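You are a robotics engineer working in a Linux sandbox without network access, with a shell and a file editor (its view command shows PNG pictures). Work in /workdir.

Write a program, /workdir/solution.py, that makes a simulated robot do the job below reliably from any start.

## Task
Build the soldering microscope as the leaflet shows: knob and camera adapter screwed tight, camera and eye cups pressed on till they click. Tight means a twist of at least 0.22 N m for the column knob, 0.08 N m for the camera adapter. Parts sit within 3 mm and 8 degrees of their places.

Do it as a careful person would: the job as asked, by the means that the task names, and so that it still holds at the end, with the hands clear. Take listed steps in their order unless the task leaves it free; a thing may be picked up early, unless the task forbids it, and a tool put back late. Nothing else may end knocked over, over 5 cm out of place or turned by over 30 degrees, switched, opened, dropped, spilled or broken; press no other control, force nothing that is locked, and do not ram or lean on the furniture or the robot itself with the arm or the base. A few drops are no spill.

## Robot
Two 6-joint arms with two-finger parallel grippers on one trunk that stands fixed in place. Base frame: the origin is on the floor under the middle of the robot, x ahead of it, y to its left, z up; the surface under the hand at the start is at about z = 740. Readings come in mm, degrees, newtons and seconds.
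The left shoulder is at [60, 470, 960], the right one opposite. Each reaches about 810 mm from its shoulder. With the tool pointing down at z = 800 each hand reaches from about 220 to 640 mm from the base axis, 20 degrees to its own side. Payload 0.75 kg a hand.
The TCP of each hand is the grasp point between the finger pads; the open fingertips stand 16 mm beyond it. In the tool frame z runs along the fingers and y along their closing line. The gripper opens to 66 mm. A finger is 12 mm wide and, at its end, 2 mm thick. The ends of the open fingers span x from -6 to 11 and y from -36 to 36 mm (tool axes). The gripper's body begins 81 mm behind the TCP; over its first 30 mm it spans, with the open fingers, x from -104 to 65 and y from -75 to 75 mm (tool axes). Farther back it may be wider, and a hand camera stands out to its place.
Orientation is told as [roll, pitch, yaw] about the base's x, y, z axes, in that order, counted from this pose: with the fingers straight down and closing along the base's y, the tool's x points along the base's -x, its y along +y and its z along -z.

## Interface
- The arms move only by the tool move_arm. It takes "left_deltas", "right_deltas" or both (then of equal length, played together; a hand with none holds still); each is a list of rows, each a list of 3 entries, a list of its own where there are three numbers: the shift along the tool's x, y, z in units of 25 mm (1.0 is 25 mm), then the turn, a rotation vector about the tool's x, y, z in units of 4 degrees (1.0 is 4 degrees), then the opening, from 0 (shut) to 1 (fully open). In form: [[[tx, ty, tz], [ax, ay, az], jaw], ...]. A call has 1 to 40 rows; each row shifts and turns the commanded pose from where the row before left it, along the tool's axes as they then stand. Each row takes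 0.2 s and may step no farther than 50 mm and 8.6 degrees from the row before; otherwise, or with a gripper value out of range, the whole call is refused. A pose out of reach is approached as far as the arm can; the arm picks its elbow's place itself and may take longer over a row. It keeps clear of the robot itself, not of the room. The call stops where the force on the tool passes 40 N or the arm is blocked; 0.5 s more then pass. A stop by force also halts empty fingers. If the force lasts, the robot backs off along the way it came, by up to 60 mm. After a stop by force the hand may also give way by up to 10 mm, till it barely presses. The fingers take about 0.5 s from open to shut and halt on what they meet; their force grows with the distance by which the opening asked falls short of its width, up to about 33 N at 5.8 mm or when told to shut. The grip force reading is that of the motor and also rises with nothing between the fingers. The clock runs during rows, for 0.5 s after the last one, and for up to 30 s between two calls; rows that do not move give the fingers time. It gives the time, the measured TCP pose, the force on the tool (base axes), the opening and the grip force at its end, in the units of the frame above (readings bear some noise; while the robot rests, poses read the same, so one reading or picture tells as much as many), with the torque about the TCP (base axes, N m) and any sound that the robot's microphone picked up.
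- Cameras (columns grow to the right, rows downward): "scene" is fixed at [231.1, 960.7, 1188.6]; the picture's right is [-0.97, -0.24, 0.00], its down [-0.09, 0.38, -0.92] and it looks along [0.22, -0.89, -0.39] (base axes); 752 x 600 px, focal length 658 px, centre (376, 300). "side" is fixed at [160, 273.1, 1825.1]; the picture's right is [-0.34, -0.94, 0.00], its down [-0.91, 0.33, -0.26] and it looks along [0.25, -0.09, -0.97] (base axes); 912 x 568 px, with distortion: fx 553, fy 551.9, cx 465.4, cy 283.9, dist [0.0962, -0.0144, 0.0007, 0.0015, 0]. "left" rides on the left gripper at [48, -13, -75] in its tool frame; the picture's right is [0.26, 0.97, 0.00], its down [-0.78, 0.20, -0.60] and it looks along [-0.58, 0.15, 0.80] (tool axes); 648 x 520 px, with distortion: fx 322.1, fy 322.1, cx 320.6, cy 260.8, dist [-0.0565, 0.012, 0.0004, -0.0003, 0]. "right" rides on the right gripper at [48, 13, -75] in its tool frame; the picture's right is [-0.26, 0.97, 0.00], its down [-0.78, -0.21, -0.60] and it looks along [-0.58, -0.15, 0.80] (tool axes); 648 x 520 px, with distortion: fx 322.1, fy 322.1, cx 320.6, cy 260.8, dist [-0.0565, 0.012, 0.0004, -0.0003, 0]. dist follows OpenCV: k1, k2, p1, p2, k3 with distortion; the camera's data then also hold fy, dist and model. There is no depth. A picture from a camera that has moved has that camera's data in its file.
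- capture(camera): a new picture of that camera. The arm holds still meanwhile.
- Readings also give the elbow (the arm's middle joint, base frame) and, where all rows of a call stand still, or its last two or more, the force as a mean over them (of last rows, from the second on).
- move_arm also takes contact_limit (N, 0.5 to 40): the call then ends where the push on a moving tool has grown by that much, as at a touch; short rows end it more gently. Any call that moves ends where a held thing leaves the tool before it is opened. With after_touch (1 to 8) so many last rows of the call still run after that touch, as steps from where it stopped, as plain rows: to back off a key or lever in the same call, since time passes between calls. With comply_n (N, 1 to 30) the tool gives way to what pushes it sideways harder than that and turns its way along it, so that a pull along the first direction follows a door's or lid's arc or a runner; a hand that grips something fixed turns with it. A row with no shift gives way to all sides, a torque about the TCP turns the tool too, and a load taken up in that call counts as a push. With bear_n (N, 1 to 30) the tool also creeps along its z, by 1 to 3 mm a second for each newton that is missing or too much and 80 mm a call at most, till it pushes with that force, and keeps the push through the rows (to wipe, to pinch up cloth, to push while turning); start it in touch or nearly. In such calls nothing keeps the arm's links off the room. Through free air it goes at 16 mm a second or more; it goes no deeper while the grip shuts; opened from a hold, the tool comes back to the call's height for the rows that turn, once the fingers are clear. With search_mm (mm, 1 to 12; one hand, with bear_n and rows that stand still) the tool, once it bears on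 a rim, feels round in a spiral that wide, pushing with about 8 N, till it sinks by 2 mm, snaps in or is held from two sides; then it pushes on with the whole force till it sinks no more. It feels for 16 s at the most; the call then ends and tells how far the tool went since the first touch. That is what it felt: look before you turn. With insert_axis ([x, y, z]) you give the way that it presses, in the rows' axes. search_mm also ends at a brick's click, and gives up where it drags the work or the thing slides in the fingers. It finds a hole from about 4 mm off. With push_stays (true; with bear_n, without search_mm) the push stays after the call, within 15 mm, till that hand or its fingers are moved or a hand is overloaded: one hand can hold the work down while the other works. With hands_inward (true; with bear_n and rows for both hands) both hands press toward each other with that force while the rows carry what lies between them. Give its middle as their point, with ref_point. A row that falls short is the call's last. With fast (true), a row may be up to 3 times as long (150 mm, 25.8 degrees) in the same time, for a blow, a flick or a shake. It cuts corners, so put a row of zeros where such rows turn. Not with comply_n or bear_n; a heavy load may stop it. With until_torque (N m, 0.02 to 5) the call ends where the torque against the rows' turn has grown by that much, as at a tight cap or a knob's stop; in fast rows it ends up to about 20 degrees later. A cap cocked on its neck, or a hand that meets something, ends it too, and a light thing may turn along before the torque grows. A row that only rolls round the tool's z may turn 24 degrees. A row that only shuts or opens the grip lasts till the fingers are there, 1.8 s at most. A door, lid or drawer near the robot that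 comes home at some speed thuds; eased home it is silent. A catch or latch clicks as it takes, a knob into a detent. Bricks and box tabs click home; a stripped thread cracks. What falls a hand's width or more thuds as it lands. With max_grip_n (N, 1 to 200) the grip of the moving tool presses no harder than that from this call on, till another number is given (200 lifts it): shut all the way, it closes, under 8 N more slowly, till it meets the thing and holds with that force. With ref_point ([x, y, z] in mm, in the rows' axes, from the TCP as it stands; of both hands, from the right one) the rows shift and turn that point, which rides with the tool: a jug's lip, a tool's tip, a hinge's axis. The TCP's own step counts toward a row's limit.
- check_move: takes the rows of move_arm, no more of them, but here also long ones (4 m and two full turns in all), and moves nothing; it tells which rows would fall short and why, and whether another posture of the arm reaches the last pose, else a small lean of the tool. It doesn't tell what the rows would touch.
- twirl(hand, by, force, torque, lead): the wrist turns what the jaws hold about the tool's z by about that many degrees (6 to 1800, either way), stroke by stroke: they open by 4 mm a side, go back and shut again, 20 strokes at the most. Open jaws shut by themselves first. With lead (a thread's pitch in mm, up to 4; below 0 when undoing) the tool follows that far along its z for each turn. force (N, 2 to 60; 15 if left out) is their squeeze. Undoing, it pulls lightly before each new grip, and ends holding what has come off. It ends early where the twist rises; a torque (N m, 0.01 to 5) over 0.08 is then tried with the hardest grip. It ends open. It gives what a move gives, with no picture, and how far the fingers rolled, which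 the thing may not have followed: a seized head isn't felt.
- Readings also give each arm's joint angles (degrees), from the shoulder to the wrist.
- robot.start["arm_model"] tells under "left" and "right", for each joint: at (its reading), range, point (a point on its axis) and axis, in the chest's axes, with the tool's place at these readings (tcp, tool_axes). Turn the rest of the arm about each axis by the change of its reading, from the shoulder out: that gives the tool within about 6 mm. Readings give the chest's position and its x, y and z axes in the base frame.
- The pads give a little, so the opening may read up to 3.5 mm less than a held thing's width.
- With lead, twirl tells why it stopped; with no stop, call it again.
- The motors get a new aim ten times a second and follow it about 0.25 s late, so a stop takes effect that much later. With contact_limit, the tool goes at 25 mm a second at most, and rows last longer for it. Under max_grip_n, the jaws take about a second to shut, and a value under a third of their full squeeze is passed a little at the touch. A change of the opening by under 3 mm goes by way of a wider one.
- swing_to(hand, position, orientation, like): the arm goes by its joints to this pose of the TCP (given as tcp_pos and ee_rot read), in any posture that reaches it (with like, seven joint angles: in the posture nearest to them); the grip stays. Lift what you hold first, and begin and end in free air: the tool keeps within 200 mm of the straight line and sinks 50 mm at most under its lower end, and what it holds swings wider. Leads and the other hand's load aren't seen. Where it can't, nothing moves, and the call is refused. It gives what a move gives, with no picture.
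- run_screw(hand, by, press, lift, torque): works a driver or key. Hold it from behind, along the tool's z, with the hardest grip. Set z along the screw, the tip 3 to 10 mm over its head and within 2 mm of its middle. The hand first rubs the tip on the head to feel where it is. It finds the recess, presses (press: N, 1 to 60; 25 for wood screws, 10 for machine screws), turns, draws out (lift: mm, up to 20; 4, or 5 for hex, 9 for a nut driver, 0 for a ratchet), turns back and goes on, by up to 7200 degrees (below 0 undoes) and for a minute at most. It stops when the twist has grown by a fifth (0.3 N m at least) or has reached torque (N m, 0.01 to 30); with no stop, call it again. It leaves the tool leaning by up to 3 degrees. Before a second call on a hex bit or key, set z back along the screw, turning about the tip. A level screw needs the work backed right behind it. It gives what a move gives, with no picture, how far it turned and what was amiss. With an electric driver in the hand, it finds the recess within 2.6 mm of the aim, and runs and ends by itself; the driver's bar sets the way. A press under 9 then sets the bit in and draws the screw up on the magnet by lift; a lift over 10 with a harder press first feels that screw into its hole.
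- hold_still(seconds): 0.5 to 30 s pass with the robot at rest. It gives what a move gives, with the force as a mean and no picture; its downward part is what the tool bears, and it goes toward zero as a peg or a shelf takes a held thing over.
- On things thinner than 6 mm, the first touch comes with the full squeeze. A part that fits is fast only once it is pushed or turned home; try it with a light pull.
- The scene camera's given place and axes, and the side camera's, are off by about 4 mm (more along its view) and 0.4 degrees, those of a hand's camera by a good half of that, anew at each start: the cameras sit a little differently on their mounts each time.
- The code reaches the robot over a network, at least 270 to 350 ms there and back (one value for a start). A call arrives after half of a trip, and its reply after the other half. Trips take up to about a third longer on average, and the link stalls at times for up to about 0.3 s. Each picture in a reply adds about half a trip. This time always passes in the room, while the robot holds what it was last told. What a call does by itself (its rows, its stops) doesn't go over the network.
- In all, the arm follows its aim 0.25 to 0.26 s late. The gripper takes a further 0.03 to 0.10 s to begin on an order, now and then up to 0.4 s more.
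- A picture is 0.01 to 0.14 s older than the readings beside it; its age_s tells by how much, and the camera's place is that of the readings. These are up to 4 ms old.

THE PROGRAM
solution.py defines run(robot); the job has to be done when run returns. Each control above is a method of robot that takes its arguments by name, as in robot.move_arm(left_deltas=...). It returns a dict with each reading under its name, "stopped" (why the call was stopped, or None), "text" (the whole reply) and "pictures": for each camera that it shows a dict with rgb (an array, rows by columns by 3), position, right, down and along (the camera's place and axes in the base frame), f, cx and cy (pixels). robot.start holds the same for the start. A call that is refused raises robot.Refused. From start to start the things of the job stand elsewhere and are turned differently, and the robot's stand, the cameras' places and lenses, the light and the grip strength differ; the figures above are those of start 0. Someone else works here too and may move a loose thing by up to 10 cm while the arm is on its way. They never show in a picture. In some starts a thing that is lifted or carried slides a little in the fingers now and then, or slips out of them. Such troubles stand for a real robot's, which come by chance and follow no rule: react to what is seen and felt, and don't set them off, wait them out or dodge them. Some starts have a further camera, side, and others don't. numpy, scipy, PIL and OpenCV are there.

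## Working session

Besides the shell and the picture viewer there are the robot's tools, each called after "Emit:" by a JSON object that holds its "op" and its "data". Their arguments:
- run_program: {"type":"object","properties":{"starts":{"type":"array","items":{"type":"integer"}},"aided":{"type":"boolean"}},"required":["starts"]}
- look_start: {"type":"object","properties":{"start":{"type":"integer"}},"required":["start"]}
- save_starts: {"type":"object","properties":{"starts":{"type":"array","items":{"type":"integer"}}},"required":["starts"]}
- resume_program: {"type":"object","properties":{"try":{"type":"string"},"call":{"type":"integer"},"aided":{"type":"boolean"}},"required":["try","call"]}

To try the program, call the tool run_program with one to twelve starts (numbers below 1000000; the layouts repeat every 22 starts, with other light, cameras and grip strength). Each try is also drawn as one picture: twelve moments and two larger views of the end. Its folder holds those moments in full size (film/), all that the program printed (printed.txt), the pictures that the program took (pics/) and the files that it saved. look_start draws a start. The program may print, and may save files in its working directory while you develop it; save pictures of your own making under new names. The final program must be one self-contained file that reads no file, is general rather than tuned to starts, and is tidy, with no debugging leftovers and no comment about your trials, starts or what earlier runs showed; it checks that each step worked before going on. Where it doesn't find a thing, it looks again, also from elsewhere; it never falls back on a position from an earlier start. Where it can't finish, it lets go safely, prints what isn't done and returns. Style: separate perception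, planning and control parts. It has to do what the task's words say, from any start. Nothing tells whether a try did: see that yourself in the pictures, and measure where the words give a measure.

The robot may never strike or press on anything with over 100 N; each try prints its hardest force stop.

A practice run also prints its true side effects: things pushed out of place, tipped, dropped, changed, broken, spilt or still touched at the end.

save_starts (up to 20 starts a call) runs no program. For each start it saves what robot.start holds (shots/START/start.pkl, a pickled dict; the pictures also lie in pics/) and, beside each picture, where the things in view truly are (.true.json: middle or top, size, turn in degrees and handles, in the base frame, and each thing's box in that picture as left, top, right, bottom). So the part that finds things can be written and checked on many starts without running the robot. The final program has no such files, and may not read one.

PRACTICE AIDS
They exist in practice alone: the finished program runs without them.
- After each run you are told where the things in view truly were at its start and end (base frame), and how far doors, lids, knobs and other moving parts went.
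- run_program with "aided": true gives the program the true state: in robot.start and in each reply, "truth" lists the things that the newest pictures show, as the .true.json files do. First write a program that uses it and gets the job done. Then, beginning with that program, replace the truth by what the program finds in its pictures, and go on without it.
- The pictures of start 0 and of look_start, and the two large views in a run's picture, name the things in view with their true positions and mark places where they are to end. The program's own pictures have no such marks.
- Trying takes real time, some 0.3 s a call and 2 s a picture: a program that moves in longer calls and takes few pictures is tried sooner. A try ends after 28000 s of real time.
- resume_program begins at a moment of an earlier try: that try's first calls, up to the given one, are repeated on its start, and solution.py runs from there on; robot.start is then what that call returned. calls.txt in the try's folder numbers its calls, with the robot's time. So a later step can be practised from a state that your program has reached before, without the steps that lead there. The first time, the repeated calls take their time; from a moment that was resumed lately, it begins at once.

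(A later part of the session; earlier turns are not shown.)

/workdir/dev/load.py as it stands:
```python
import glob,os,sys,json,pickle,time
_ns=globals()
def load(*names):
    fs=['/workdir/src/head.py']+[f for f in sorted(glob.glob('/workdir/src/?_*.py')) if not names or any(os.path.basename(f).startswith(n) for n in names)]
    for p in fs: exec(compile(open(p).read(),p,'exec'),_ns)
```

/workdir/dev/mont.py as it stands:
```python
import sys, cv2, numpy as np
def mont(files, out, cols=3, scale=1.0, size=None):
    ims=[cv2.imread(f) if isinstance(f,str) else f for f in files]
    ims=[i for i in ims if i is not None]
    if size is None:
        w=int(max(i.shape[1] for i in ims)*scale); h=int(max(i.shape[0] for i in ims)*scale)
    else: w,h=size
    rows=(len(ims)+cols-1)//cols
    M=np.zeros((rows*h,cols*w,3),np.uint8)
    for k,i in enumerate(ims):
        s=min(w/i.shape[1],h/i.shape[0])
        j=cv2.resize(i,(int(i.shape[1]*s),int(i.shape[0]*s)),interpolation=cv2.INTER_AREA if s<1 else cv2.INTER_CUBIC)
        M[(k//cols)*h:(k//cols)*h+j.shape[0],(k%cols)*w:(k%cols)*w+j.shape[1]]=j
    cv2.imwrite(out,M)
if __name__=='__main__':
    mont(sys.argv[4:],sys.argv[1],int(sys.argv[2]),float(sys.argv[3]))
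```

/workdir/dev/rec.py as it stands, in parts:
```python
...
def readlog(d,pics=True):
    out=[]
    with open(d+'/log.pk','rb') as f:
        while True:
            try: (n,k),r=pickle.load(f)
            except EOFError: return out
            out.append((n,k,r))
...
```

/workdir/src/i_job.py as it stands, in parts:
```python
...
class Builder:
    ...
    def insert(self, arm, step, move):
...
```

```bash
cd /workdir && tail -150 runs/027_start9/notes.txt | cut -c1-210
```

```text
273 back (-0.9 1.0 1.2)
274 turn 423.1 38.3 (37.0 -3.0 13.0) (0.0 -0.2 -0.6) h 4.7 (-0.4 0.5 -80.4) F (-5.5 -9.4 0.7)  
275 knob:[551, -10, 969]/149.0/0 adapter:[402, -494, 759]/-167.0/0 head:[558, -276, 781]/-124.0/0 zoom:[598, -149, 788]/-90.0/0 focus:[494, -10, 926]/-90.0/1
276 back (-0.6 -0.4 -3.2)
277 turn 508.5 38.3 (31.0 9.0 12.0) (-0.4 -0.1 -4.5) h 0.8 (-0.5 0.7 -80.6) F (-7.9 -11.8 -0.9)  
278 back (-0.1 1.0 0.4)
279 turn 594.7 38.6 (27.0 -12.0 7.0) (0.6 -0.1 -2.0) h 3.3 (-0.5 0.5 -80.8) F (-5.2 -8.3 -1.7)  
280 back (1.1 -0.4 -0.6)
281 turn 680.5 38.5 (34.0 -2.0 9.0) (0.1 -0.3 -3.3) h 2.0 (-0.3 0.6 -80.9) F (-5.4 -11.3 -2.7)  
282 back (-1.5 0.2 0.6)
283 turn 766.1 38.3 (36.0 3.0 10.0) (0.0 -0.3 -1.7) h 3.6 (-0.4 0.8 -80.9) F (-8.8 -12.1 -0.5)  
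284 knob:[551, -10, 967]/163.0/0 adapter:[402, -494, 759]/-167.0/0 head:[558, -276, 781]/-124.0/0 zoom:[598, -149, 788]/-90.0/0 focus:[494, -10, 926]/-90.0/1
285 back (1.1 -0.0 -0.2)
286 turn 851.6 38.2 (25.0 2.0 8.0) (-0.3 -0.5 -3.1) h 2.2 (-0.4 0.5 -80.4) F (-5.3 -11.1 -0.4)  
287 back (0.1 1.3 -0.3)
288 turn 936.7 38.2 (24.0 -22.0 3.0) (0.6 -0.6 -3.5) h 1.8 (-0.3 0.5 -80.3) F (-6.4 -9.6 0.2)  
289 back (0.5 -0.5 0.3)
290 turn 1022.8 38.3 (36.0 0.0 9.0) (-0.4 -0.3 -3.2) h 2.1 (-0.4 0.7 -80.9) F (-7.9 -11.6 -0.1)  
291 back (-1.7 1.6 -0.9)
292 turn 1108.1 37.9 (28.0 -19.0 13.0) (0.9 -0.5 -5.1) h 0.2 (-0.2 0.4 -80.5) F (-6.1 -11.2 -1.1)  
293 knob:[551, -10, 966]/177.0/0 adapter:[402, -494, 759]/-167.0/0 head:[558, -276, 781]/-124.0/0 zoom:[598, -149, 788]/-90.0/0 focus:[494, -10, 926]/-90.0/1
294 back (1.2 -0.2 0.8)
295 turn 1194.2 38.2 (26.0 -14.0 9.0) (0.2 -0.4 -3.2) h 2.1 (-0.4 0.6 -80.8) F (-4.0 -11.6 -1.1)  
296 back (-1.1 0.6 0.3)
297 turn 1279.7 38.4 (24.0 10.0 -3.0) (0.3 -0.3 -4.2) h 1.1 (-0.4 0.6 -80.7) F (-4.9 -7.7 1.5)  
298 back (0.4 0.1 -0.2)
299 turn 1365.8 38.2 (26.0 10.0 2.0) (0.2 -0.5 -5.0) h 0.3 (-0.4 0.8 -80.9) F (-3.1 -8.2 -0.8)  
300 back (0.6 0.4 -0.3)
301 turn 1451.2 38.5 (31.0 6.0 15.0) (0.2 -0.4 -5.3) h -0.0 (-0.1 0.2 -80.5) F (-5.4 -8.9 -0.4)  
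302 knob:[551, -10, 965]/-170.0/0 adapter:[402, -494, 759]/-167.0/0 head:[558, -276, 781]/-124.0/0 zoom:[598, -149, 788]/-90.0/0 focus:[494, -9, 927]/-91.0/0
303 back (-0.6 0.4 -0.3)
304 turn 1476.1 37.9 (4.0 -33.0 -23.0) (-0.8 -0.7 -5.5) h -0.2 (-1.0 0.1 -19.8) F (-4.4 -1.1 -3.4) stopped in row 7 (right hand): the torque grew by the amount asked; the commanded pose is now the measured one 
305 knob:[551, -10, 965]/166.0/0 adapter:[402, -494, 759]/-167.0/0 head:[558, -276, 781]/-124.0/0 zoom:[598, -149, 788]/-90.0/0 focus:[494, -9, 927]/-92.0/0
306 back (1.3 0.3 0.6)
307 tight 1510.9 (-12.0 16.0 31.0) (-0.5 -0.5 -5.0) h 0.3 (-1.0 -0.0 -29.7) F (7.6 5.3 2.3)  
311 left T(  0 -1  0)[135/151 bg 294/359] (-0.9 -1.0 -5.2) h 0.1 (-0.7 0.5 -0.0) F (7.0 6.9 -0.2)  
311 DONE 10 ring light:[490, -7, 871]/-93.0/0 focus:[494, -9, 927]/-92.0/0 head:[558, -276, 781]/-124.0/0 [-1.9, -1.0]
311 == zoom body right True 30.6
313 inspect T(  1 -0  0)[229/260 bg 260/297] prism head [70 90] camera [0 0] eyepiece [0 0]
317 inspect T(  1 -0  0)[204/260 bg 159/161 | 230/260 bg 190/208]
318 in (-2.4 0.3 -0.5)
319 in (-0.3 0.1 -0.2)
320 shut 57.8 57.0
322 held T(  2 -0  0)[200/260 bg 177/188] (0.0 0.2 0.0 -0.1 -0.6 0.1)
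324 above T(  0 -1 -0)[205/260 bg 206/268] (-0.8 -2.7 34.8) h 67.0 (-0.5 -1.0 0.0) F (-1.1 -1.9 -0.6)  
328 hover T(  0 -1 -0)[196/260 bg 176/237 | 94/127 bg 495/644] (1.5 -1.1 14.5) h 46.7 (-0.1 -0.6 0.2) F (-1.7 -1.4 -2.5)  
331 hover T(  1 -1  0)[177/260 bg 173/232 | 96/124 bg 479/633] (0.2 0.5 5.0) h 37.2 (0.1 0.1 -0.1) F (0.4 -0.9 -0.6)  
332 try (0.0 -0.0) (0.1 -0.5 -3.9) h 28.3 (-0.1 0.1 -0.2) F (1.7 2.0 -0.6)  
334 look T(  1 -1  0)[181/260 bg 167/223 | 87/104 bg 484/621] (0.2 -0.6 -4.4) h 27.8 (-0.4 0.2 -0.2) F (1.7 2.0 -0.6)  
335 slid (0.5 -0.2 -24.0) h 8.2 (0.0 0.3 -0.3) F (-0.2 -0.4 -0.6)  
336 slid (-0.3 0.5 -30.9) h 1.3 (0.0 0.4 -0.2) F (0.8 1.1 -1.1)  
337 pressed (-0.0 -0.3 -32.2) h -0.0 (-0.3 0.0 -0.2) F (5.8 4.6 1.8)  
342 left T(  0 -1 -0)[217/260 bg 302/353 | 178/227 bg 460/569] (-0.0 -0.7 -31.5) h 0.7 (-0.3 -0.2 0.2) F (5.8 7.4 -0.6)  
342 DONE 11 ring light:[490, -7, 871]/-93.0/0 focus:[494, -9, 927]/-92.0/0 head:[558, -276, 781]/-124.0/0 [-2.0, -1.6]
342 == prism head right True 46.3
345 inspect T(  1  0  0)[227/260 bg 428/489] camera [0 0] eyepiece [0 0] eye cup [0 0]
348 inspect T(  1  0  0)[216/260 bg 10/10 | 238/260 bg 452/514]
349 in (-1.2 0.1 -0.4)
350 shut 29.6 29.2
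352 held T(  2  1 -0)[217/260 bg 11/11] (0.3 0.8 0.5 0.2 -0.8 1.2)
354 above T(  1 -1 -0)[204/260 bg 96/137] (-5.0 -1.7 25.7) h 33.9 (-0.9 -0.5 0.0) F (-3.1 -10.3 -5.7)  
358 hover T(  0 -0 -0)[210/260 bg 76/117 | 138/155 bg 517/672] (0.3 -0.4 13.5) h 21.7 (-0.0 -0.1 0.0) F (-1.3 -3.6 -1.5)  
361 hover T( -1 -1  0)[212/260 bg 68/113 | 131/154 bg 450/610] (0.5 0.3 5.8) h 14.0 (0.2 -0.2 0.2) F (0.0 1.8 0.2)  
362 try (0.0 -0.0) (3.0 -1.2 -6.0) h 2.2 (-0.4 -0.2 -0.1) F (1.8 2.6 0.0)  
363 try (0.0 0.0) (1.6 3.8 1.8) h 10.0 (-0.1 -1.2 0.5) F (1.6 6.9 5.5)  
365 SLIP 0.41 0.81 (4.9 2.1 -2.9 3.3 2.1 6.4)
365 look T( -0 -0  0)[217/260 bg 84/93 | 121/143 bg 417/570] (-3.9 1.0 0.2) h 8.4 (1.7 -0.4 -6.7) F (1.6 6.9 5.5)  
366 try (-0.1 0.0) (2.4 -2.1 -7.1) h 1.1 (-0.5 -0.4 -0.1) F (2.7 5.3 0.9)  
367 try (0.2 0.2) (0.6 1.3 0.0) h 8.2 (-0.2 -0.8 0.2) F (0.6 3.5 3.8)  
368 try (-0.2 -0.3) (0.5 -0.7 -0.3) h 7.9 (0.0 -0.8 0.3) F (0.7 4.6 4.1)  
370 look T( -0 -0 -0)[214/260 bg 84/99 | 122/145 bg 444/575] (0.6 0.1 -0.3) h 7.9 (0.7 -1.0 0.2) F (0.7 4.6 4.1)  
371 try (-0.2 0.0) (-0.1 -2.5 -2.1) h 6.1 (0.2 -0.2 -0.3) F (0.3 1.9 1.8)  
372 try (-0.8 -0.1) (-0.3 2.9 3.8) h 12.0 (0.1 -1.3 0.6) F (1.8 6.0 6.2)  
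373 try (-0.5 -0.3) (0.4 -2.2 -3.1) h 5.1 (0.2 -0.3 -0.2) F (1.5 2.8 1.2)  
375 look T(  0 -1  0)[216/260 bg 115/126 | 106/137 bg 427/571] (3.5 -0.9 -6.6) h 1.6 (2.7 -2.2 1.1) F (1.5 2.8 1.2)  
376 try (-0.3 -0.2) (-0.2 1.7 -0.1) h 8.1 (0.2 -0.6 0.1) F (-1.7 -3.6 0.4)  
377 try (0.2 0.6) (0.7 2.2 -0.4) h 7.8 (-0.1 -0.7 0.3) F (0.6 3.9 3.9)  
378 try (-0.1 0.8) (1.0 5.1 2.0) h 10.2 (0.1 -1.3 1.0) F (2.9 6.8 5.1)  
380 look T( -0 -1  1)[194/260 bg 96/107 | 123/145 bg 438/568] (1.1 3.0 -0.5) h 7.7 (-1.1 -0.7 1.0) F (2.9 6.8 5.1)  
381 try (-0.4 0.2) (0.6 -0.1 -0.6) h 7.6 (-0.3 -0.9 0.4) F (1.8 6.2 4.1)  
382 try (0.7 0.1) (1.9 -2.5 -3.4) h 4.8 (-0.1 -0.3 -0.2) F (1.2 1.9 -0.7)  
383 try (-0.6 -0.7) (-0.1 1.1 0.6) h 8.8 (0.1 -0.7 0.3) F (1.3 3.0 1.8)  
385 SLIP 0.72 0.84 (-0.1 0.2 0.8 0.1 -1.3 0.4)
385 look T( -0 -0  0)[218/260 bg 94/106 | 138/160 bg 436/572] (0.8 2.1 0.2) h 8.4 (1.2 -1.4 0.4) F (1.3 3.0 1.8)  
385 SETBACK the prism head does not go in
392 down (1.2 -1.6 0.3 0.2 -0.2 0.2) (0.4 0.8 0.5)
396 inspect T(  1 -1  0)[195/260 bg 38/39] camera [0 0] eyepiece [0 0] eye cup [0 0]
396 == prism head right True 20.8
398 inspect T(  1 -1  0)[230/260 bg 105/145] camera [36 71] eyepiece [0 0] eye cup [0 0]
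401 inspect T(  1 -1  0)[228/260 bg 257/288 | 232/260 bg 72/75]
402 in (-0.2 -0.1 0.3)
403 shut 29.6 29.5
405 held T(  1  0 -0)[229/260 bg 178/198] (0.2 0.2 -0.0 -0.1 0.2 -0.2)
407 above T( -1 -1  0)[212/260 bg 283/325] (-1.9 -0.5 31.4) h 39.6 (-0.7 -0.6 0.2) F (-5.9 -8.5 -7.6)  
411 hover T( -0 -1 -0)[193/260 bg 292/335 | 158/202 bg 625/855] (0.2 -2.3 10.4) h 18.6 (-0.3 0.3 -0.3) F (-0.4 -1.9 -2.5)  
414 hover T( -0 -1  0)[207/260 bg 305/346 | 218/255 bg 527/717] (1.8 -1.2 2.1) h 10.3 (-0.4 -0.4 -0.3) F (1.2 0.4 -1.5)  
415 try (0.0 -0.0) (-1.0 2.1 -0.6) h 7.6 (0.6 -0.4 0.1) F (2.3 4.2 3.1)  
416 try (0.0 0.0) (0.2 0.2 -0.8) h 7.4 (0.4 -0.3 0.2) F (0.9 1.5 2.0)  
418 look T( -0 -1  1)[216/260 bg 295/337 | 223/260 bg 525/697] (0.9 -0.2 -0.5) h 7.7 (-0.0 -0.8 0.2) F (0.9 1.5 2.0)  
419 try (-0.1 0.0) (0.7 2.0 -1.3) h 6.9 (0.6 -0.5 0.5) F (2.3 4.2 2.4)  
420 try (0.2 0.2) (2.4 2.8 3.3) h 11.5 (1.2 -0.9 0.3) F (-0.5 -0.3 1.0)  
421 try (-0.2 -0.3) (1.2 0.8 3.7) h 11.9 (1.2 -0.8 0.2) F (1.7 2.7 3.3)  
423 SLIP 0.32 0.79 (-4.3 3.0 2.5 -3.0 1.5 -8.5)
423 look T( -0 -0  0)[193/260 bg 297/340 | 215/260 bg 519/679] (-2.6 1.1 0.5) h 8.7 (-4.2 -2.1 7.5) F (1.7 2.7 3.3)  
424 try (-0.2 0.0) (0.1 0.3 -0.4) h 7.8 (0.7 -0.6 0.4) F (1.7 4.1 2.7)  
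425 try (-0.8 -0.1) (0.3 -0.5 -0.2) h 8.0 (0.6 -0.5 0.3) F (3.1 3.9 4.3)  
426 try (-0.5 -0.3) (-1.0 -0.1 -0.3) h 7.9 (0.7 -0.6 0.1) F (1.6 2.5 2.1)  
428 look T(  0 -1  0)[196/260 bg 314/371 | 216/257 bg 514/695] (-1.1 -0.0 -0.2) h 8.0 (0.8 -0.7 0.2) F (1.6 2.5 2.1)  
429 try (-0.3 -0.2) (-0.9 -0.4 0.2) h 8.4 (0.5 -0.2 0.4) F (0.9 1.9 -0.1)  
430 try (0.2 0.6) (-0.1 0.5 0.2) h 8.4 (0.6 -0.2 0.3) F (0.7 1.9 1.6)  
431 try (-0.1 0.8) (0.8 1.1 -0.3) h 7.9 (0.5 -0.3 -0.1) F (0.2 1.3 2.4)  
433 look T( -0 -0  0)[194/260 bg 313/367 | 206/260 bg 515/682] (1.3 1.3 -0.0) h 8.2 (0.8 -0.0 -0.1) F (0.2 1.3 2.4)  
434 try (-0.4 0.2) (-0.5 2.3 0.3) h 8.5 (0.5 -0.4 0.2) F (2.9 4.3 3.3)  
435 try (0.7 0.1) (1.3 1.2 -0.1) h 8.1 (0.7 -0.6 0.2) F (2.2 4.9 4.0)  
436 try (-0.6 -0.7) (-0.6 0.4 0.3) h 8.5 (0.8 -0.1 0.1) F (2.1 3.0 2.9)  
438 look T( -1 -0  0)[196/260 bg 320/364 | 223/260 bg 520/685] (-0.9 0.2 0.1) h 8.3 (0.5 -0.2 0.2) F (2.1 3.0 2.9)  
438 SETBACK the prism head does not go in
445 down (3.0 -0.1 0.7 0.4 -0.2 0.0) (-4.3 -2.7 0.0)
449 inspect T(  1 -0  0)[228/260 bg 40/40] camera [0 0] eyepiece [0 0] eye cup [0 0]
449 == prism head right True 41.3
451 inspect T(  1 -1  0)[199/260 bg 499/602] camera [19 31] eyepiece [62 78] eye cup [12 12]
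454 inspect T(  1 -1  0)[224/260 bg 35/35 | 209/260 bg 437/552]
455 in (0.2 0.6 -0.6)
456 shut 29.6 28.6
458 held T(  1 -0  0)[200/260 bg 59/59] (1.3 -1.2 1.1 1.6 1.6 -0.8)
461 SLIP 0.23 0.75 (7.5 -2.1 4.3 5.0 12.0 -3.2)
461 above T(  0 -1  0)[210/260 bg 179/190] (-10.8 5.9 24.3) h 32.5 (3.4 7.7 9.4) F (-8.4 -7.5 -5.1)  
465 hover T(  1 -0  0)[209/260 bg 120/122 | 159/194 bg 649/864] (-3.2 1.5 8.2) h 16.4 (-0.2 0.4 0.2) F (2.2 4.3 0.5)  
468 hover T(  0 -1  0)[206/260 bg 131/136 | 170/219 bg 653/858] (-0.3 0.4 7.6) h 15.8 (0.8 -0.1 0.1) F (0.6 1.8 -0.7)  
469 try (0.0 -0.0) (0.9 0.4 -1.1) h 7.1 (0.5 -0.2 -0.2) F (0.2 1.5 -0.4)  
470 try (0.0 0.0) (1.0 1.0 -1.5) h 6.7 (0.6 -0.3 -0.1) F (1.7 0.7 1.2)  
472 look T(  1 -1  0)[199/260 bg 135/140 | 217/248 bg 560/722] (1.4 0.6 -0.7) h 7.5 (0.3 -0.8 -0.2) F (1.7 0.7 1.2)  
473 try (-0.1 0.0) (-0.3 0.9 -0.1) h 8.1 (0.4 -0.4 0.1) F (-1.4 -0.1 0.7)  
474 try (0.2 0.2) (0.6 0.6 -0.2) h 8.0 (0.3 -0.2 -0.2) F (1.8 1.6 1.3)  
475 try (-0.2 -0.3) (0.4 0.4 -0.2) h 8.0 (0.2 -0.3 -0.1) F (1.5 1.5 1.3)  
477 look T(  0 -1  1)[204/260 bg 136/140 | 221/252 bg 570/730] (0.7 0.0 -0.3) h 7.9 (0.2 -0.4 -0.3) F (1.5 1.5 1.3)  
478 try (-0.2 0.0) (0.4 1.5 -0.1) h 8.1 (0.7 -0.4 -0.1) F (-3.2 -1.8 -0.4)  
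479 try (-0.8 -0.1) (-0.8 1.0 -0.4) h 7.8 (0.6 -0.3 0.1) F (1.6 2.4 2.6)  
480 try (-0.5 -0.3) (-0.2 0.2 -0.1) h 8.1 (0.5 -0.3 0.1) F (2.4 3.6 1.5)  
482 look T(  1 -1  1)[201/260 bg 135/138 | 211/239 bg 589/743] (-0.1 0.1 -0.0) h 8.2 (0.5 -0.4 0.0) F (2.4 3.6 1.5)  
483 try (-0.3 -0.2) (0.5 -0.1 -0.1) h 8.1 (0.6 -0.3 -0.2) F (2.9 3.7 1.5)  
484 try (0.2 0.6) (1.5 -0.6 -0.5) h 7.7 (0.5 -0.5 -0.4) F (2.0 1.9 -0.1)  
485 try (-0.1 0.8) (0.6 0.6 -0.1) h 8.1 (0.4 -0.6 -0.3) F (-0.7 -0.4 0.4)  
487 look T(  0 -1  1)[204/260 bg 132/137 | 198/244 bg 585/741] (0.4 0.8 -0.3) h 7.9 (0.6 -0.5 -0.3) F (-0.7 -0.4 0.4)  
488 try (-0.4 0.2) (-0.7 0.2 -0.2) h 8.0 (0.3 -0.3 -0.3) F (1.2 2.1 0.6)  
489 try (0.7 0.1) (1.4 -0.1 -0.2) h 8.0 (0.3 -0.2 -0.3) F (-1.2 -1.1 -0.2)  
490 try (-0.6 -0.7) (1.2 -0.3 -0.2) h 8.0 (0.4 -0.3 -0.4) F (1.7 1.7 1.1)  
492 look T(  0 -1  0)[195/260 bg 139/153 | 241/260 bg 530/666] (3.9 -0.3 -6.9) h 1.3 (-1.4 -1.3 -0.3) F (1.7 1.7 1.1)  
492 SETBACK the prism head does not go in
492 GAVE UP the prism head could not be fitted
```

```bash
cd /workdir && ls runs | tail -22; grep -H -i -E "tight|torque grew|crack" runs/02[3-7]*/notes.txt | cut -c1-230; cat > /tmp/k.py <<'E'
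import sys; sys.path.insert(0,'/workdir/dev')
from c import *
Lg=readlog('/workdir/runs/027_start9')
for i in range(300,325):
    n,k,r=Lg[i]
    if n=='capture':
        t=r.get('truth'); print(i,[x for x in t if 'knob' in x['name']])
    else: print(i,r['right_wrist_torque'],r['left_wrist_torque'],r['text'][:0],{a:b for a,b in k.items() if 'deltas' not in a})
print(Lg[304][2]['text'])
E
python /tmp/k.py | cut -c1-260
```

```text
012_start20
012_start21
012_start3
012_start8
020_start34
020_start35
020_start7
020_start9
021_start0
021_start13
022_start0
022_start13
022_start2
022_start7
023_start0
024_start0
025_start0
026_start0
027_start0
027_start2
027_start7
027_start9
runs/026_start0/notes.txt:143 turn 1418.1 37.8 (-6.0 5.0 -30.0) (0.5 0.4 -4.5) h 0.8 (0.2 -0.1 -32.6) F (3.7 -0.5 3.4) stopped in row 10 (left hand): the torque grew by the amount asked; the commanded pose is now the measured one 
runs/026_start0/notes.txt:147 tight 8 (2.0 15.0 22.0) (0.3 -0.1 -5.1) h 0.2 (-0.2 -0.2 8.0) F (9.6 -9.1 2.7)  
runs/026_start0/notes.txt:148 tight 5 (0.0 -2.0 31.0) (0.3 -0.2 -5.1) h 0.2 (-0.2 -0.2 5.3) F (9.8 -9.3 1.2)  
runs/026_start0/notes.txt:150 tight 2 (15.0 -10.0 35.0) (0.2 -0.1 -5.1) h 0.2 (-0.1 -0.1 2.2) F (8.5 -7.9 1.8)  
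runs/026_start0/notes.txt:151 tight -1 (9.0 3.0 39.0) (0.3 -0.1 -5.2) h 0.1 (-0.2 -0.2 -0.5) F (9.0 -9.3 1.6)  
runs/026_start0/notes.txt:153 tight -4 (5.0 4.0 37.0) (0.4 -0.2 -5.2) h 0.1 (-0.1 -0.0 -3.6) F (8.8 -8.7 1.7)  
runs/026_start0/notes.txt:154 tight -7 (25.0 -5.0 73.0) (-0.1 0.0 -5.3) h 0.0 (-0.4 0.3 -6.6) F (5.3 -7.0 1.8)  
runs/026_start0/notes.txt:156 tight -10 (20.0 -6.0 64.0) (-0.7 0.3 -5.4) h -0.1 (-0.2 0.3 -9.6) F (3.6 -4.3 0.2)  
runs/026_start0/notes.txt:157 tight -13 (11.0 6.0 67.0) (-0.4 0.1 -5.3) h -0.0 (-0.2 0.4 -12.4) F (8.9 -9.1 0.5)  
runs/026_start0/notes.txt:159 tight -16 (11.0 3.0 59.0) (-0.4 0.1 -5.3) h -0.0 (-0.3 0.3 -15.7) F (8.1 -7.5 0.9)  
runs/026_start0/notes.txt:160 tight -19 (3.0 16.0 33.0) (-0.2 0.3 -5.5) h -0.2 (-0.3 0.2 -18.6) F (3.1 -3.5 2.5)  
runs/026_start0/notes.txt:162 tight -22 (12.0 -4.0 40.0) (-0.2 0.5 -5.4) h -0.1 (-0.2 0.4 -21.8) F (-10.6 6.3 0.0)  
runs/026_start0/notes.txt:163 tight -25 (12.0 -14.0 55.0) (-0.2 0.6 -5.6) h -0.3 (-0.3 0.4 -24.7) F (-8.6 5.2 -0.2)  
runs/026_start0/notes.txt:165 tight -28 (24.0 19.0 63.0) (-0.3 0.7 -5.4) h -0.1 (-0.3 0.7 -27.6) F (-7.1 3.9 2.5)  
runs/026_start0/notes.txt:166 tight -31 (11.0 -5.0 68.0) (-0.4 0.7 -5.4) h -0.1 (-0.5 0.5 -30.6) F (-9.0 3.0 -0.6)  
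runs/026_start0/notes.txt:168 tight -34 (8.0 -15.0 71.0) (-0.5 0.9 -5.5) h -0.2 (-0.3 0.6 -33.5) F (-9.3 2.9 -0.3)  
runs/026_start0/notes.txt:169 tight -37 (18.0 -9.0 65.0) (-0.6 1.3 -5.4) h -0.1 (-0.4 0.3 -36.8) F (-10.0 5.0 0.2)  
runs/026_start0/notes.txt:171 tight -40 (8.0 8.0 52.0) (-0.4 1.1 -5.4) h -0.1 (-0.3 0.5 -39.7) F (-10.4 6.0 2.4)  
runs/026_start0/notes.txt:172 tight -43 (8.0 0.0 23.0) (-0.1 1.3 -5.4) h -0.1 (-0.0 0.6 -42.8) F (-11.7 7.1 -0.8)  
runs/026_start0/notes.txt:174 tight -46 (20.0 -7.0 52.0) (0.1 1.0 -5.2) h 0.1 (-0.3 0.4 -45.7) F (-12.2 7.7 0.2)  
runs/026_start0/notes.txt:175 tight -49 (5.0 3.0 64.0) (0.1 1.3 -5.3) h 0.0 (-0.3 0.4 -48.5) F (-11.3 4.8 -1.1)  
runs/027_start9/notes.txt:304 turn 1476.1 37.9 (4.0 -33.0 -23.0) (-0.8 -0.7 -5.5) h -0.2 (-1.0 0.1 -19.8) F (-4.4 -1.1 -3.4) stopped in row 7 (right hand): the torque grew by the amount asked; the commanded pose is now the measure
runs/027_start9/notes.txt:307 tight 1510.9 (-12.0 16.0 31.0) (-0.5 -0.5 -5.0) h 0.3 (-1.0 -0.0 -29.7) F (7.6 5.3 2.3)  
300 [-0.03, -0.05, -0.09] [-0.05, -0.02, 0.01]  {}
301 [0.31, 0.06, 0.15] [0.0, 0.02, -0.02]  {'until_torque': 0.12}
302 [{'name': 'column knob', 'centre': [551.0, -10.0, 965.0], 'size': [40.0, 40.0, 24.0], 'yaw': -170.0, 'tilt': 0, 'foot_top_z': [953.0, 977.0]}]
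303 [0.06, -0.04, -0.02] [-0.02, -0.03, -0.01]  {}
304 [0.04, -0.33, -0.23] [-0.01, -0.03, -0.01]  {'until_torque': 0.12}
305 [{'name': 'column knob', 'centre': [551.0, -10.0, 965.0], 'size': [40.0, 40.0, 24.0], 'yaw': 166.0, 'tilt': 0, 'foot_top_z': [953.0, 977.0]}]
306 [-0.06, 0.03, -0.04] [0.0, 0.02, 0.0]  {}
307 [-0.12, 0.16, 0.31] [0.0, 0.03, -0.02]  {}
308 [0.16, 0.14, 0.11] [-0.02, 0.0, -0.02]  {}
309 [0.06, -0.07, 0.0] [-0.03, -0.02, -0.03]  {}
310 [-0.05, 0.04, -0.01] [0.02, -0.02, -0.02]  {}
311 [{'name': 'column knob', 'centre': [551.0, -10.0, 965.0], 'size': [40.0, 40.0, 24.0], 'yaw': 132.0, 'tilt': 0, 'foot_top_z': [953.0, 977.0]}]
312 [0.03, -0.07, 0.07] [0.03, 0.01, 0.0]  {}
313 [{'name': 'column knob', 'centre': [551.0, -10.0, 965.0], 'size': [40.0, 40.0, 24.0], 'yaw': 132.0, 'tilt': 0, 'foot_top_z': [953.0, 977.0]}]
314 [-0.06, 0.06, -0.04] [0.01, -0.02, 0.0]  {}
315 [-0.05, 0.04, 0.06] [0.01, -0.02, 0.0]  {}
316 [0.0, 0.02, 0.06] [0.02, 0.01, 0.02]  {}
317 [{'name': 'column knob', 'centre': [551.0, -10.0, 965.0], 'size': [40.0, 40.0, 24.0], 'yaw': 132.0, 'tilt': 0, 'foot_top_z': [953.0, 977.0]}]
318 [0.0, 0.06, 0.1] [-0.02, -0.04, 0.0]  {}
319 [0.01, 0.09, 0.04] [0.04, -0.01, 0.01]  {}
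320 [0.04, -0.05, 0.01] [-0.02, 0.0, 0.02]  {}
321 [0.07, -0.06, 0.04] [0.01, -0.02, -0.03]  {}
322 [{'name': 'column knob', 'centre': [551.0, -10.0, 965.0], 'size': [40.0, 40.0, 24.0], 'yaw': 132.0, 'tilt': 0, 'foot_top_z': [953.0, 977.0]}]
323 [-0.06, 0.07, 0.04] [-0.01, -0.03, 0.0]  {}
324 [{'name': 'column knob', 'centre': [551.0, -10.0, 965.0], 'size': [40.0, 40.0, 24.0], 'yaw': 132.0, 'tilt': 0, 'foot_top_z': [953.0, 977.0]}]
t: 953.3
left_tcp_pos: [382.6, 604.4, 1136.9]
left_ee_rot: [-1.7, -11.5, 22.0]
left_wrist_force: [0.1, 0.3, 0.0]
left_wrist_torque: [-0.01, -0.03, -0.01]
left_opening: 45.4
left_gripper_force: 0.1
left_joint angles: [-23.8, -8.0, 0.0, 85.0, 2.0, 91.5, -1.7]
left_elbow: [74.8, 476.3, 1264.6]
right_tcp_pos: [542.4, -2.4, 973.0]
right_ee_rot: [-9.1, -48.0, 71.9]
right_wrist_force: [-4.4, -1.1, -3.4]
right_wrist_torque: [0.04, -0.33, -0.23]
right_opening: 37.9
right_gripper_force: 24.7
right_joint angles: [39.7, 38.6, 0.0, 61.5, 26.1, 35.9, -43.3]
right_elbow: [241.0, -322.0, 1155.1]
right joints allow a turn about the tool's z of: [220.0, -130.0]
chest position: [0.2, 0.1, 960.0]
chest axes: [[1.0, 0.0, -0.0002], [0.0, 1.0, -0.0001], [0.0002, 0.0001, 1.0]]
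stopped in row 7 (right hand): the torque grew by the amount asked; the commanded pose is now the measured one
```

```bash
cd /workdir && sed -n '/^14[0-9] /,$p' runs/026_start0/notes.txt | cut -c1-170 | head -60; cat > /tmp/k.py <<'E'
import sys; sys.path.insert(0,'/workdir/dev')
from c import *
Lg=readlog('/workdir/runs/026_start0')
for i in range(len(Lg)-42,len(Lg)):
    n,k,r=Lg[i]
    if n=='capture':
        t=r.get('truth'); print(i,[(x['centre'],x['yaw']) for x in t if 'knob' in x['name'] or 'focus' in x['name']])
    else: print(i,r['left_wrist_torque'],r['left_gripper_force'],r['left_opening'],[l for l in r['text'].splitlines() if 'heard' in l])
E
python /tmp/k.py | cut -c1-200; ls runs/026_start0 runs/027_start9
```

```text
141 turn 1375.5 38.3 (-8.0 -14.0 4.0) (0.8 0.4 -5.0) h 0.3 (0.1 -0.2 -50.1) F (-10.9 2.4 -0.7)  
143 turn 1418.1 37.8 (-6.0 5.0 -30.0) (0.5 0.4 -4.5) h 0.8 (0.2 -0.1 -32.6) F (3.7 -0.5 3.4) stopped in row 10 (left hand): the torque grew by the amount asked; the comma
144 [([601.0, 40.0, 965.0], -85.0)]
146 (-1.0 4.0 -20.0)
147 tight 8 (2.0 15.0 22.0) (0.3 -0.1 -5.1) h 0.2 (-0.2 -0.2 8.0) F (9.6 -9.1 2.7)  
148 tight 5 (0.0 -2.0 31.0) (0.3 -0.2 -5.1) h 0.2 (-0.2 -0.2 5.3) F (9.8 -9.3 1.2)  
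149 [([601.0, 40.0, 965.0], -90.0)]
150 tight 2 (15.0 -10.0 35.0) (0.2 -0.1 -5.1) h 0.2 (-0.1 -0.1 2.2) F (8.5 -7.9 1.8)  
151 tight -1 (9.0 3.0 39.0) (0.3 -0.1 -5.2) h 0.1 (-0.2 -0.2 -0.5) F (9.0 -9.3 1.6)  
152 [([601.0, 40.0, 965.0], -96.0)]
153 tight -4 (5.0 4.0 37.0) (0.4 -0.2 -5.2) h 0.1 (-0.1 -0.0 -3.6) F (8.8 -8.7 1.7)  
154 tight -7 (25.0 -5.0 73.0) (-0.1 0.0 -5.3) h 0.0 (-0.4 0.3 -6.6) F (5.3 -7.0 1.8)  
155 [([601.0, 40.0, 965.0], -99.0)]
156 tight -10 (20.0 -6.0 64.0) (-0.7 0.3 -5.4) h -0.1 (-0.2 0.3 -9.6) F (3.6 -4.3 0.2)  
157 tight -13 (11.0 6.0 67.0) (-0.4 0.1 -5.3) h -0.0 (-0.2 0.4 -12.4) F (8.9 -9.1 0.5)  
158 [([601.0, 40.0, 965.0], -99.0)]
159 tight -16 (11.0 3.0 59.0) (-0.4 0.1 -5.3) h -0.0 (-0.3 0.3 -15.7) F (8.1 -7.5 0.9)  
160 tight -19 (3.0 16.0 33.0) (-0.2 0.3 -5.5) h -0.2 (-0.3 0.2 -18.6) F (3.1 -3.5 2.5)  
161 [([601.0, 40.0, 965.0], -99.0)]
162 tight -22 (12.0 -4.0 40.0) (-0.2 0.5 -5.4) h -0.1 (-0.2 0.4 -21.8) F (-10.6 6.3 0.0)  
163 tight -25 (12.0 -14.0 55.0) (-0.2 0.6 -5.6) h -0.3 (-0.3 0.4 -24.7) F (-8.6 5.2 -0.2)  
164 [([601.0, 40.0, 965.0], -99.0)]
165 tight -28 (24.0 19.0 63.0) (-0.3 0.7 -5.4) h -0.1 (-0.3 0.7 -27.6) F (-7.1 3.9 2.5)  
166 tight -31 (11.0 -5.0 68.0) (-0.4 0.7 -5.4) h -0.1 (-0.5 0.5 -30.6) F (-9.0 3.0 -0.6)  
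167 [([601.0, 40.0, 965.0], -99.0)]
168 tight -34 (8.0 -15.0 71.0) (-0.5 0.9 -5.5) h -0.2 (-0.3 0.6 -33.5) F (-9.3 2.9 -0.3)  
169 tight -37 (18.0 -9.0 65.0) (-0.6 1.3 -5.4) h -0.1 (-0.4 0.3 -36.8) F (-10.0 5.0 0.2)  
170 [([601.0, 40.0, 965.0], -99.0)]
171 tight -40 (8.0 8.0 52.0) (-0.4 1.1 -5.4) h -0.1 (-0.3 0.5 -39.7) F (-10.4 6.0 2.4)  
172 tight -43 (8.0 0.0 23.0) (-0.1 1.3 -5.4) h -0.1 (-0.0 0.6 -42.8) F (-11.7 7.1 -0.8)  
173 [([601.0, 40.0, 965.0], -99.0)]
174 tight -46 (20.0 -7.0 52.0) (0.1 1.0 -5.2) h 0.1 (-0.3 0.4 -45.7) F (-12.2 7.7 0.2)  
175 tight -49 (5.0 3.0 64.0) (0.1 1.3 -5.3) h 0.0 (-0.3 0.4 -48.5) F (-11.3 4.8 -1.1)  
176 [([601.0, 40.0, 965.0], -99.0)]
178 look T(  1  1  0)[138/166 bg 45/70 | 92/112 bg 293/337] [([601.0, 40.0, 965.0], -99.0)] (0.1 0.5 0.0 0.0 0.0 -0.1) (0.3 0.3 -5.6) h -0.3 (-0.3 0.4 -48.5) F (-11.3 4.8
59 [-0.07, 0.0, -0.06] 0.1 54.3 []
60 [0.1, 0.02, 0.03] 0.1 54.3 []
61 [-0.06, -0.15, 0.09] 33.3 38.4 []
62 [-0.05, -0.01, -0.09] 0.1 54.3 []
63 [-0.08, -0.14, 0.04] 32.9 38.3 []
64 [-0.06, -0.03, -0.09] 0.2 54.4 []
65 [-0.06, 0.05, -0.3] 32.9 37.8 []
66 [([528.0, 455.0, 770.0], 8.0), ([601.0, 40.0, 965.0], -85.0)]
67 [-0.09, 0.02, -0.08] 0.1 53.8 []
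68 [-0.01, 0.04, -0.2] 33.2 38.2 []
69 [0.02, 0.15, 0.22] 33.3 38.2 []
70 [0.0, -0.02, 0.31] 33.0 38.2 []
71 [([528.0, 455.0, 770.0], 8.0), ([601.0, 40.0, 965.0], -90.0)]
72 [0.15, -0.1, 0.35] 32.5 38.2 []
73 [0.09, 0.03, 0.39] 33.3 38.2 []
74 [([528.0, 455.0, 770.0], 8.0), ([601.0, 40.0, 965.0], -96.0)]
75 [0.05, 0.04, 0.37] 32.7 38.2 []
76 [0.25, -0.05, 0.73] 32.6 38.2 []
77 [([528.0, 455.0, 770.0], 8.0), ([601.0, 40.0, 965.0], -99.0)]
78 [0.2, -0.06, 0.64] 33.1 38.4 []
79 [0.11, 0.06, 0.67] 33.2 38.5 []
80 [([528.0, 455.0, 770.0], 8.0), ([601.0, 40.0, 965.0], -99.0)]
81 [0.11, 0.03, 0.59] 33.1 38.2 []
82 [0.03, 0.16, 0.33] 33.2 38.2 []
83 [([528.0, 455.0, 770.0], 8.0), ([601.0, 40.0, 965.0], -99.0)]
84 [0.12, -0.04, 0.4] 33.4 38.0 []
85 [0.12, -0.14, 0.55] 33.3 38.0 []
86 [([528.0, 455.0, 770.0], 8.0), ([601.0, 40.0, 965.0], -99.0)]
87 [0.24, 0.19, 0.63] 33.1 38.0 []
88 [0.11, -0.05, 0.68] 32.8 38.3 []
89 [([528.0, 455.0, 770.0], 8.0), ([601.0, 40.0, 965.0], -99.0)]
90 [0.08, -0.15, 0.71] 33.1 38.3 []
91 [0.18, -0.09, 0.65] 33.2 38.3 []
92 [([528.0, 455.0, 770.0], 8.0), ([601.0, 40.0, 965.0], -99.0)]
93 [0.08, 0.08, 0.52] 32.7 38.6 []
94 [0.08, 0.0, 0.23] 32.8 38.6 []
95 [([528.0, 455.0, 770.0], 8.0), ([601.0, 40.0, 965.0], -99.0)]
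96 [0.2, -0.07, 0.52] 33.0 38.1 []
97 [0.05, 0.03, 0.64] 32.9 38.1 []
98 [([528.0, 455.0, 770.0], 8.0), ([601.0, 40.0, 965.0], -99.0)]
99 [([528.0, 455.0, 770.0], 8.0), ([601.0, 40.0, 965.0], -99.0)]
100 [([528.0, 455.0, 770.0], 8.0), ([601.0, 40.0, 965.0], -99.0)]
runs/026_start0:
base.txt
calls.txt
film
film.png
log.pk
notes.txt
ov
pics
printed.txt
solution.py
state_snug.pk
states.txt
times.txt

runs/027_start9:
calls.txt
film
film.png
log.pk
notes.txt
ov
pics
printed.txt
solution.py
state_10done.pk
state_10held.pk
state_10hover.pk
state_11done.pk
state_11held.pk
state_11hover.pk
state_12held.pk
state_12hover.pk
state_5done.pk
state_5held.pk
state_5hover.pk
state_6done.pk
state_6held.pk
state_6hover.pk
state_7done.pk
state_7held.pk
state_7hover.pk
state_8done.pk
state_8held.pk
state_8hover.pk
state_9done.pk
state_9held.pk
state_9hover.pk
state_stock.pk
states.txt
times.txt
```

```bash
cd /workdir && grep -n -A3 "RING_LIGHT:" /tmp/src_ctx8/f_grasps.py | head -20; grep -n -i "twist\|lever" /tmp/src_ctx8/f_grasps.py | head; grep -h -A8 "== ring light" runs/02[27]*/notes.txt | grep -E "==|shut|held" | cut -c1-150; (python dev/g1.py -v 9 2>&1 | cut -c1-200)
```

```text
92:    if kind is RING_LIGHT:
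93-        return patch(39.6, (0, 24), (13,), hub, ALL_ROUND) + sum((patch(27.4, (1, 11.7), (2.5,), pose((x, 0, 0)), (0, 180)) for x in (61, 70)), [])
94-    if kind is FOCUS_ARM:
95-        return patch(37.4, (8, 23), (14.5,), pose((63.2, 0, 21.6), rot_y(-47)), (0, 180), slack=8.0)
123:LEAST_ROOM, GRIP_TWIST = 0.25, 37.0
133:        twists = kind.weight * np.abs((np.cross(kind.centre - middles, UP) * poses[:, :3, 1]).sum(1))
134:        keep = (least(field.coarse, poses, BODY_SKIN) > 8) & (twists < GRIP_TWIST)
140:        self.costs = (costs + 2 * (twists / GRIP_TWIST) ** 2)[keep]
194:            twisted = np.ptp(np.nan_to_num(postures), axis=0).max(-1) > 50
195:            costs[index, above] = awkwardness(postures).max(0) + np.where(twisted, np.inf, 0)
58 == ring light left True 50.0
66 shut 39.6 38.2
68 held T(  1 -0  0)[212/260 bg 186/208] (0.0 0.2 -1.1 0.2 0.2 0.3)
58 == ring light left False 40.0
66 shut 27.4 27.3
68 held T(  1  1  0)[210/260 bg 100/100] (0.2 0.0 -0.5 -0.6 -0.3 -0.3)
76 == ring light right False 30.0
85 shut 27.4 27.2
87 held T(  0  2 -1)[181/260 bg 135/142] (-0.5 0.2 -0.8 0.2 -0.7 -0.5)
95 == ring light right True 50.0
103 shut 39.6 38.2
105 held T(  0  2 -0)[217/260 bg 196/216] (8.6 -3.3 4.8 -3.0 -10.8 -2.7)
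128 == ring light right True 60.0
136 shut 39.6 37.8
138 held T(  1  2 -1)[176/205 bg 264/305] (0.2 -0.6 0.8 -0.2 0.5 0.5)
58 == ring light left True 50.0
66 shut 39.6 38.0
68 held T( -3  1  0)[218/260 bg 152/160] (1.8 0.7 -0.8 1.0 -1.4 0.7)
58 == ring light left True 50.0
66 shut 39.6 38.0
68 held T(  1 -0 -0)[208/260 bg 213/234] (1.0 0.6 -1.3 0.5 -0.2 0.8)
58 == ring light left False 40.0
66 shut 27.4 27.1
68 held T( -0  2  1)[208/260 bg 99/99] (0.3 0.0 -0.6 -0.5 -0.2 -0.3)
77 == ring light right False 10.0
86 shut 39.6 38.4
88 held T(  0  2 -1)[203/234 bg 55/56] (-0.3 0.3 -0.4 -0.3 -1.1 -0.0)
96 == ring light right True 50.0
103 shut 39.6 38.2
105 held T(  1  2  0)[226/260 bg 23/24] (9.9 -4.4 6.3 -4.2 -13.2 -3.2)
58 == ring light left True 50.0
66 shut 39.6 38.5
68 held T( -2  1  0)[217/260 bg 172/179] (2.3 0.6 -0.9 0.7 -0.9 0.8)
58 == ring light left True 50.0
66 shut 39.6 38.2
68 held T(  0 -0  1)[224/260 bg 142/157] (0.1 0.1 -2.6 0.9 0.5 0.0)
== 9 [454. -11. 740.] 
  stage plate     0.7s  [1.8 l 29>30 w56]
  stage clip      7.7s  [0.9 l 40>40 w16]
  stage clip      0.4s  [3.2 l 20>20 w16]
  spot lamp       7.5s  [1.1 l 40>40 w26]
  spot lamp       0.3s  [0.5 l 10>10 w26]
  ring light      2.9s  [4.9 l 40>40 w18]
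  guard lens      0.8s  [0.9 r 25>40 w56]
  spacer sleeve   0.7s  [0.8 r 50>50 w36]
  focus arm       0.7s  [1.8 l 62>57 w37]
  column washer   0.6s  [2.1 r 40>40 w37]
  column knob     1.2s  [2.2 r 44>50 w40]
  zoom body       1.1s  [0.3 r 50>50 w58]
  prism head      4.8s  [2.4 r 46>46 w30]
  camera adapter  0.8s  [2.4 r 40>40 w31]
  camera          1.0s  [0.4 r 40>40 w44]
  eyepiece        1.8s  [0.3 r 50>49 w30]
  eyepiece        0.6s  [0.3 l 10>31 w30]
  eye cup         1.3s  [0.5 r 40>42 w34]
  eye cup         0.6s  [0.5 r 40>69 w34]
  carries 19 time 36 MB 200
```

```bash
cd /workdir && cat src/a_geometry.py | sed -n 1,365p | grep -n -E "^def |^class |^    def |^[A-Z_]+ ?=|^[A-Z_, ]+ = " ; sed -n '/^class Field/,/^def /p' src/a_geometry.py | head -70
```

```text
5:UP = np.array([0.0, 0.0, 1.0])
8:def rot_x(deg):
13:def rot_y(deg):
18:def rot_z(deg):
23:def turns_about(axis, degrees):
30:def rot_vec(vector):
35:def vec_of(rotation):
40:def unit(v):
45:def norm(v):
49:def angle_between(a, b):
53:def wrap(deg, period=360.0):
57:def swing(a, b):
65:def pose(position=(0, 0, 0), rotation=None):
66:    T = np.eye(4)
73:def inverse(T):
77:def apply(T, points):
81:def carried(poses, points):
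86:def shifted(T, offset):
90:def nudged(T, twist):
95:def twist_between(A, B):
100:def turned_about(T, point, rotation):
104:def yaw_of(T):
108:def tube(r, z0, z1, colour, bore=0.0, at=(0, 0, 0), turn=None, top=None):
114:def box(x, y, z, colour, at=(0, 0, 0), turn=None, top=None):
121:def slab(x, y, z, r, colour, top=None):
131:class Solid:
134:    def __init__(self, is_box, frames, sizes, sides, tops):
141:    def of(pieces):
146:    def union(solids):
149:    def columns(self):
152:    def __len__(self):
155:    def placed(self, T):
158:    def subset(self, keep):
161:    def bounding_planes(self):
167:    def local(self, points):
171:    def piece_distances(self, points):
183:    def distance(self, points, limit=60.0):
193:    def cast(self, origin, rays):
234:    def outline(self, eye, spacings):
274:    def points_at(self, piece, place):
278:    def skin(self, spacing):
287:class Field:
290:    def __init__(self, low, high, cell):
294:    def plus(self, solid):
308:    def coarse(self, points):
312:    def fine(self, points):
317:HANDS = ("left", "right")
318:SIDE = {"left": 1.0, "right": -1.0}
319:OTHER = {"left": "right", "right": "left"}
320:TOOL_DOWN = np.diag([-1.0, 1.0, -1.0])
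321:UPPER_ARM, FOREARM, WRIST_TO_TCP = np.array([60.0, 0.0, 300.0]), 300.0, 199.7
322:JOINT_LOW = np.array([-175.0, -104.0, 2.0, -175.0, -105.0, -175.0])
323:JOINT_HIGH = np.array([175.0, 70.0, 178.0, 175.0, 126.0, 175.0])
326:def shoulder(hand):
330:def chain(hand, q):
337:    T = np.tile(np.eye(4), q.shape[:-1] + (1, 1))
347:def forward(hand, q):
351:def joints_for(hand, T):
class Field:
    """The distance from solids, up to 25 mm, on a grid, for rating many poses at once."""

    def __init__(self, low, high, cell):
        self.low, self.cell = np.array(low, np.float32), cell
        self.grid = np.full(np.ceil((high - self.low) / cell).astype(int), 125, np.int8)

    def plus(self, solid):
        """This field with a further solid in it."""
        field = copy.deepcopy(self)
        extents = np.einsum("mij,mj->mi", np.abs(solid.frames[:, :3, :3]), solid.half) + 25
        for index, (centre, extent) in enumerate(zip(solid.frames[:, :3, 3], extents)):
            first, last = (np.clip(np.ceil((centre + sign * extent - self.low) / self.cell), 0, self.grid.shape).astype(int)
                           for sign in (-1, 1))
            for x in range(first[0], last[0], 16):
                window = np.s_[x:min(x + 16, last[0]), first[1]:last[1], first[2]:last[2]]
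                cells = np.mgrid[window]
                distances = solid.subset([index]).piece_distances(cells.reshape(3, -1).T * self.cell + self.low)
                field.grid[window] = np.clip(np.rint(5 * distances.reshape(cells.shape[1:])), -100, field.grid[window])
        return field

    def coarse(self, points):
        cells = ((points - self.low) / self.cell + 0.5).astype(np.int32)
        return self.grid.take(np.ravel_multi_index(np.moveaxis(cells, -1, 0), self.grid.shape, mode="clip")) / np.float32(5)

    def fine(self, points):
        cells = np.moveaxis((points - self.low) / self.cell, -1, 0)
        return map_coordinates(self.grid, cells, np.float32, order=1, mode="nearest") / 5


HANDS = ("left", "right")
SIDE = {"left": 1.0, "right": -1.0}
OTHER = {"left": "right", "right": "left"}
TOOL_DOWN = np.diag([-1.0, 1.0, -1.0])
UPPER_ARM, FOREARM, WRIST_TO_TCP = np.array([60.0, 0.0, 300.0]), 300.0, 199.7
JOINT_LOW = np.array([-175.0, -104.0, 2.0, -175.0, -105.0, -175.0])
JOINT_HIGH = np.array([175.0, 70.0, 178.0, 175.0, 126.0, 175.0])


def shoulder(hand):
```

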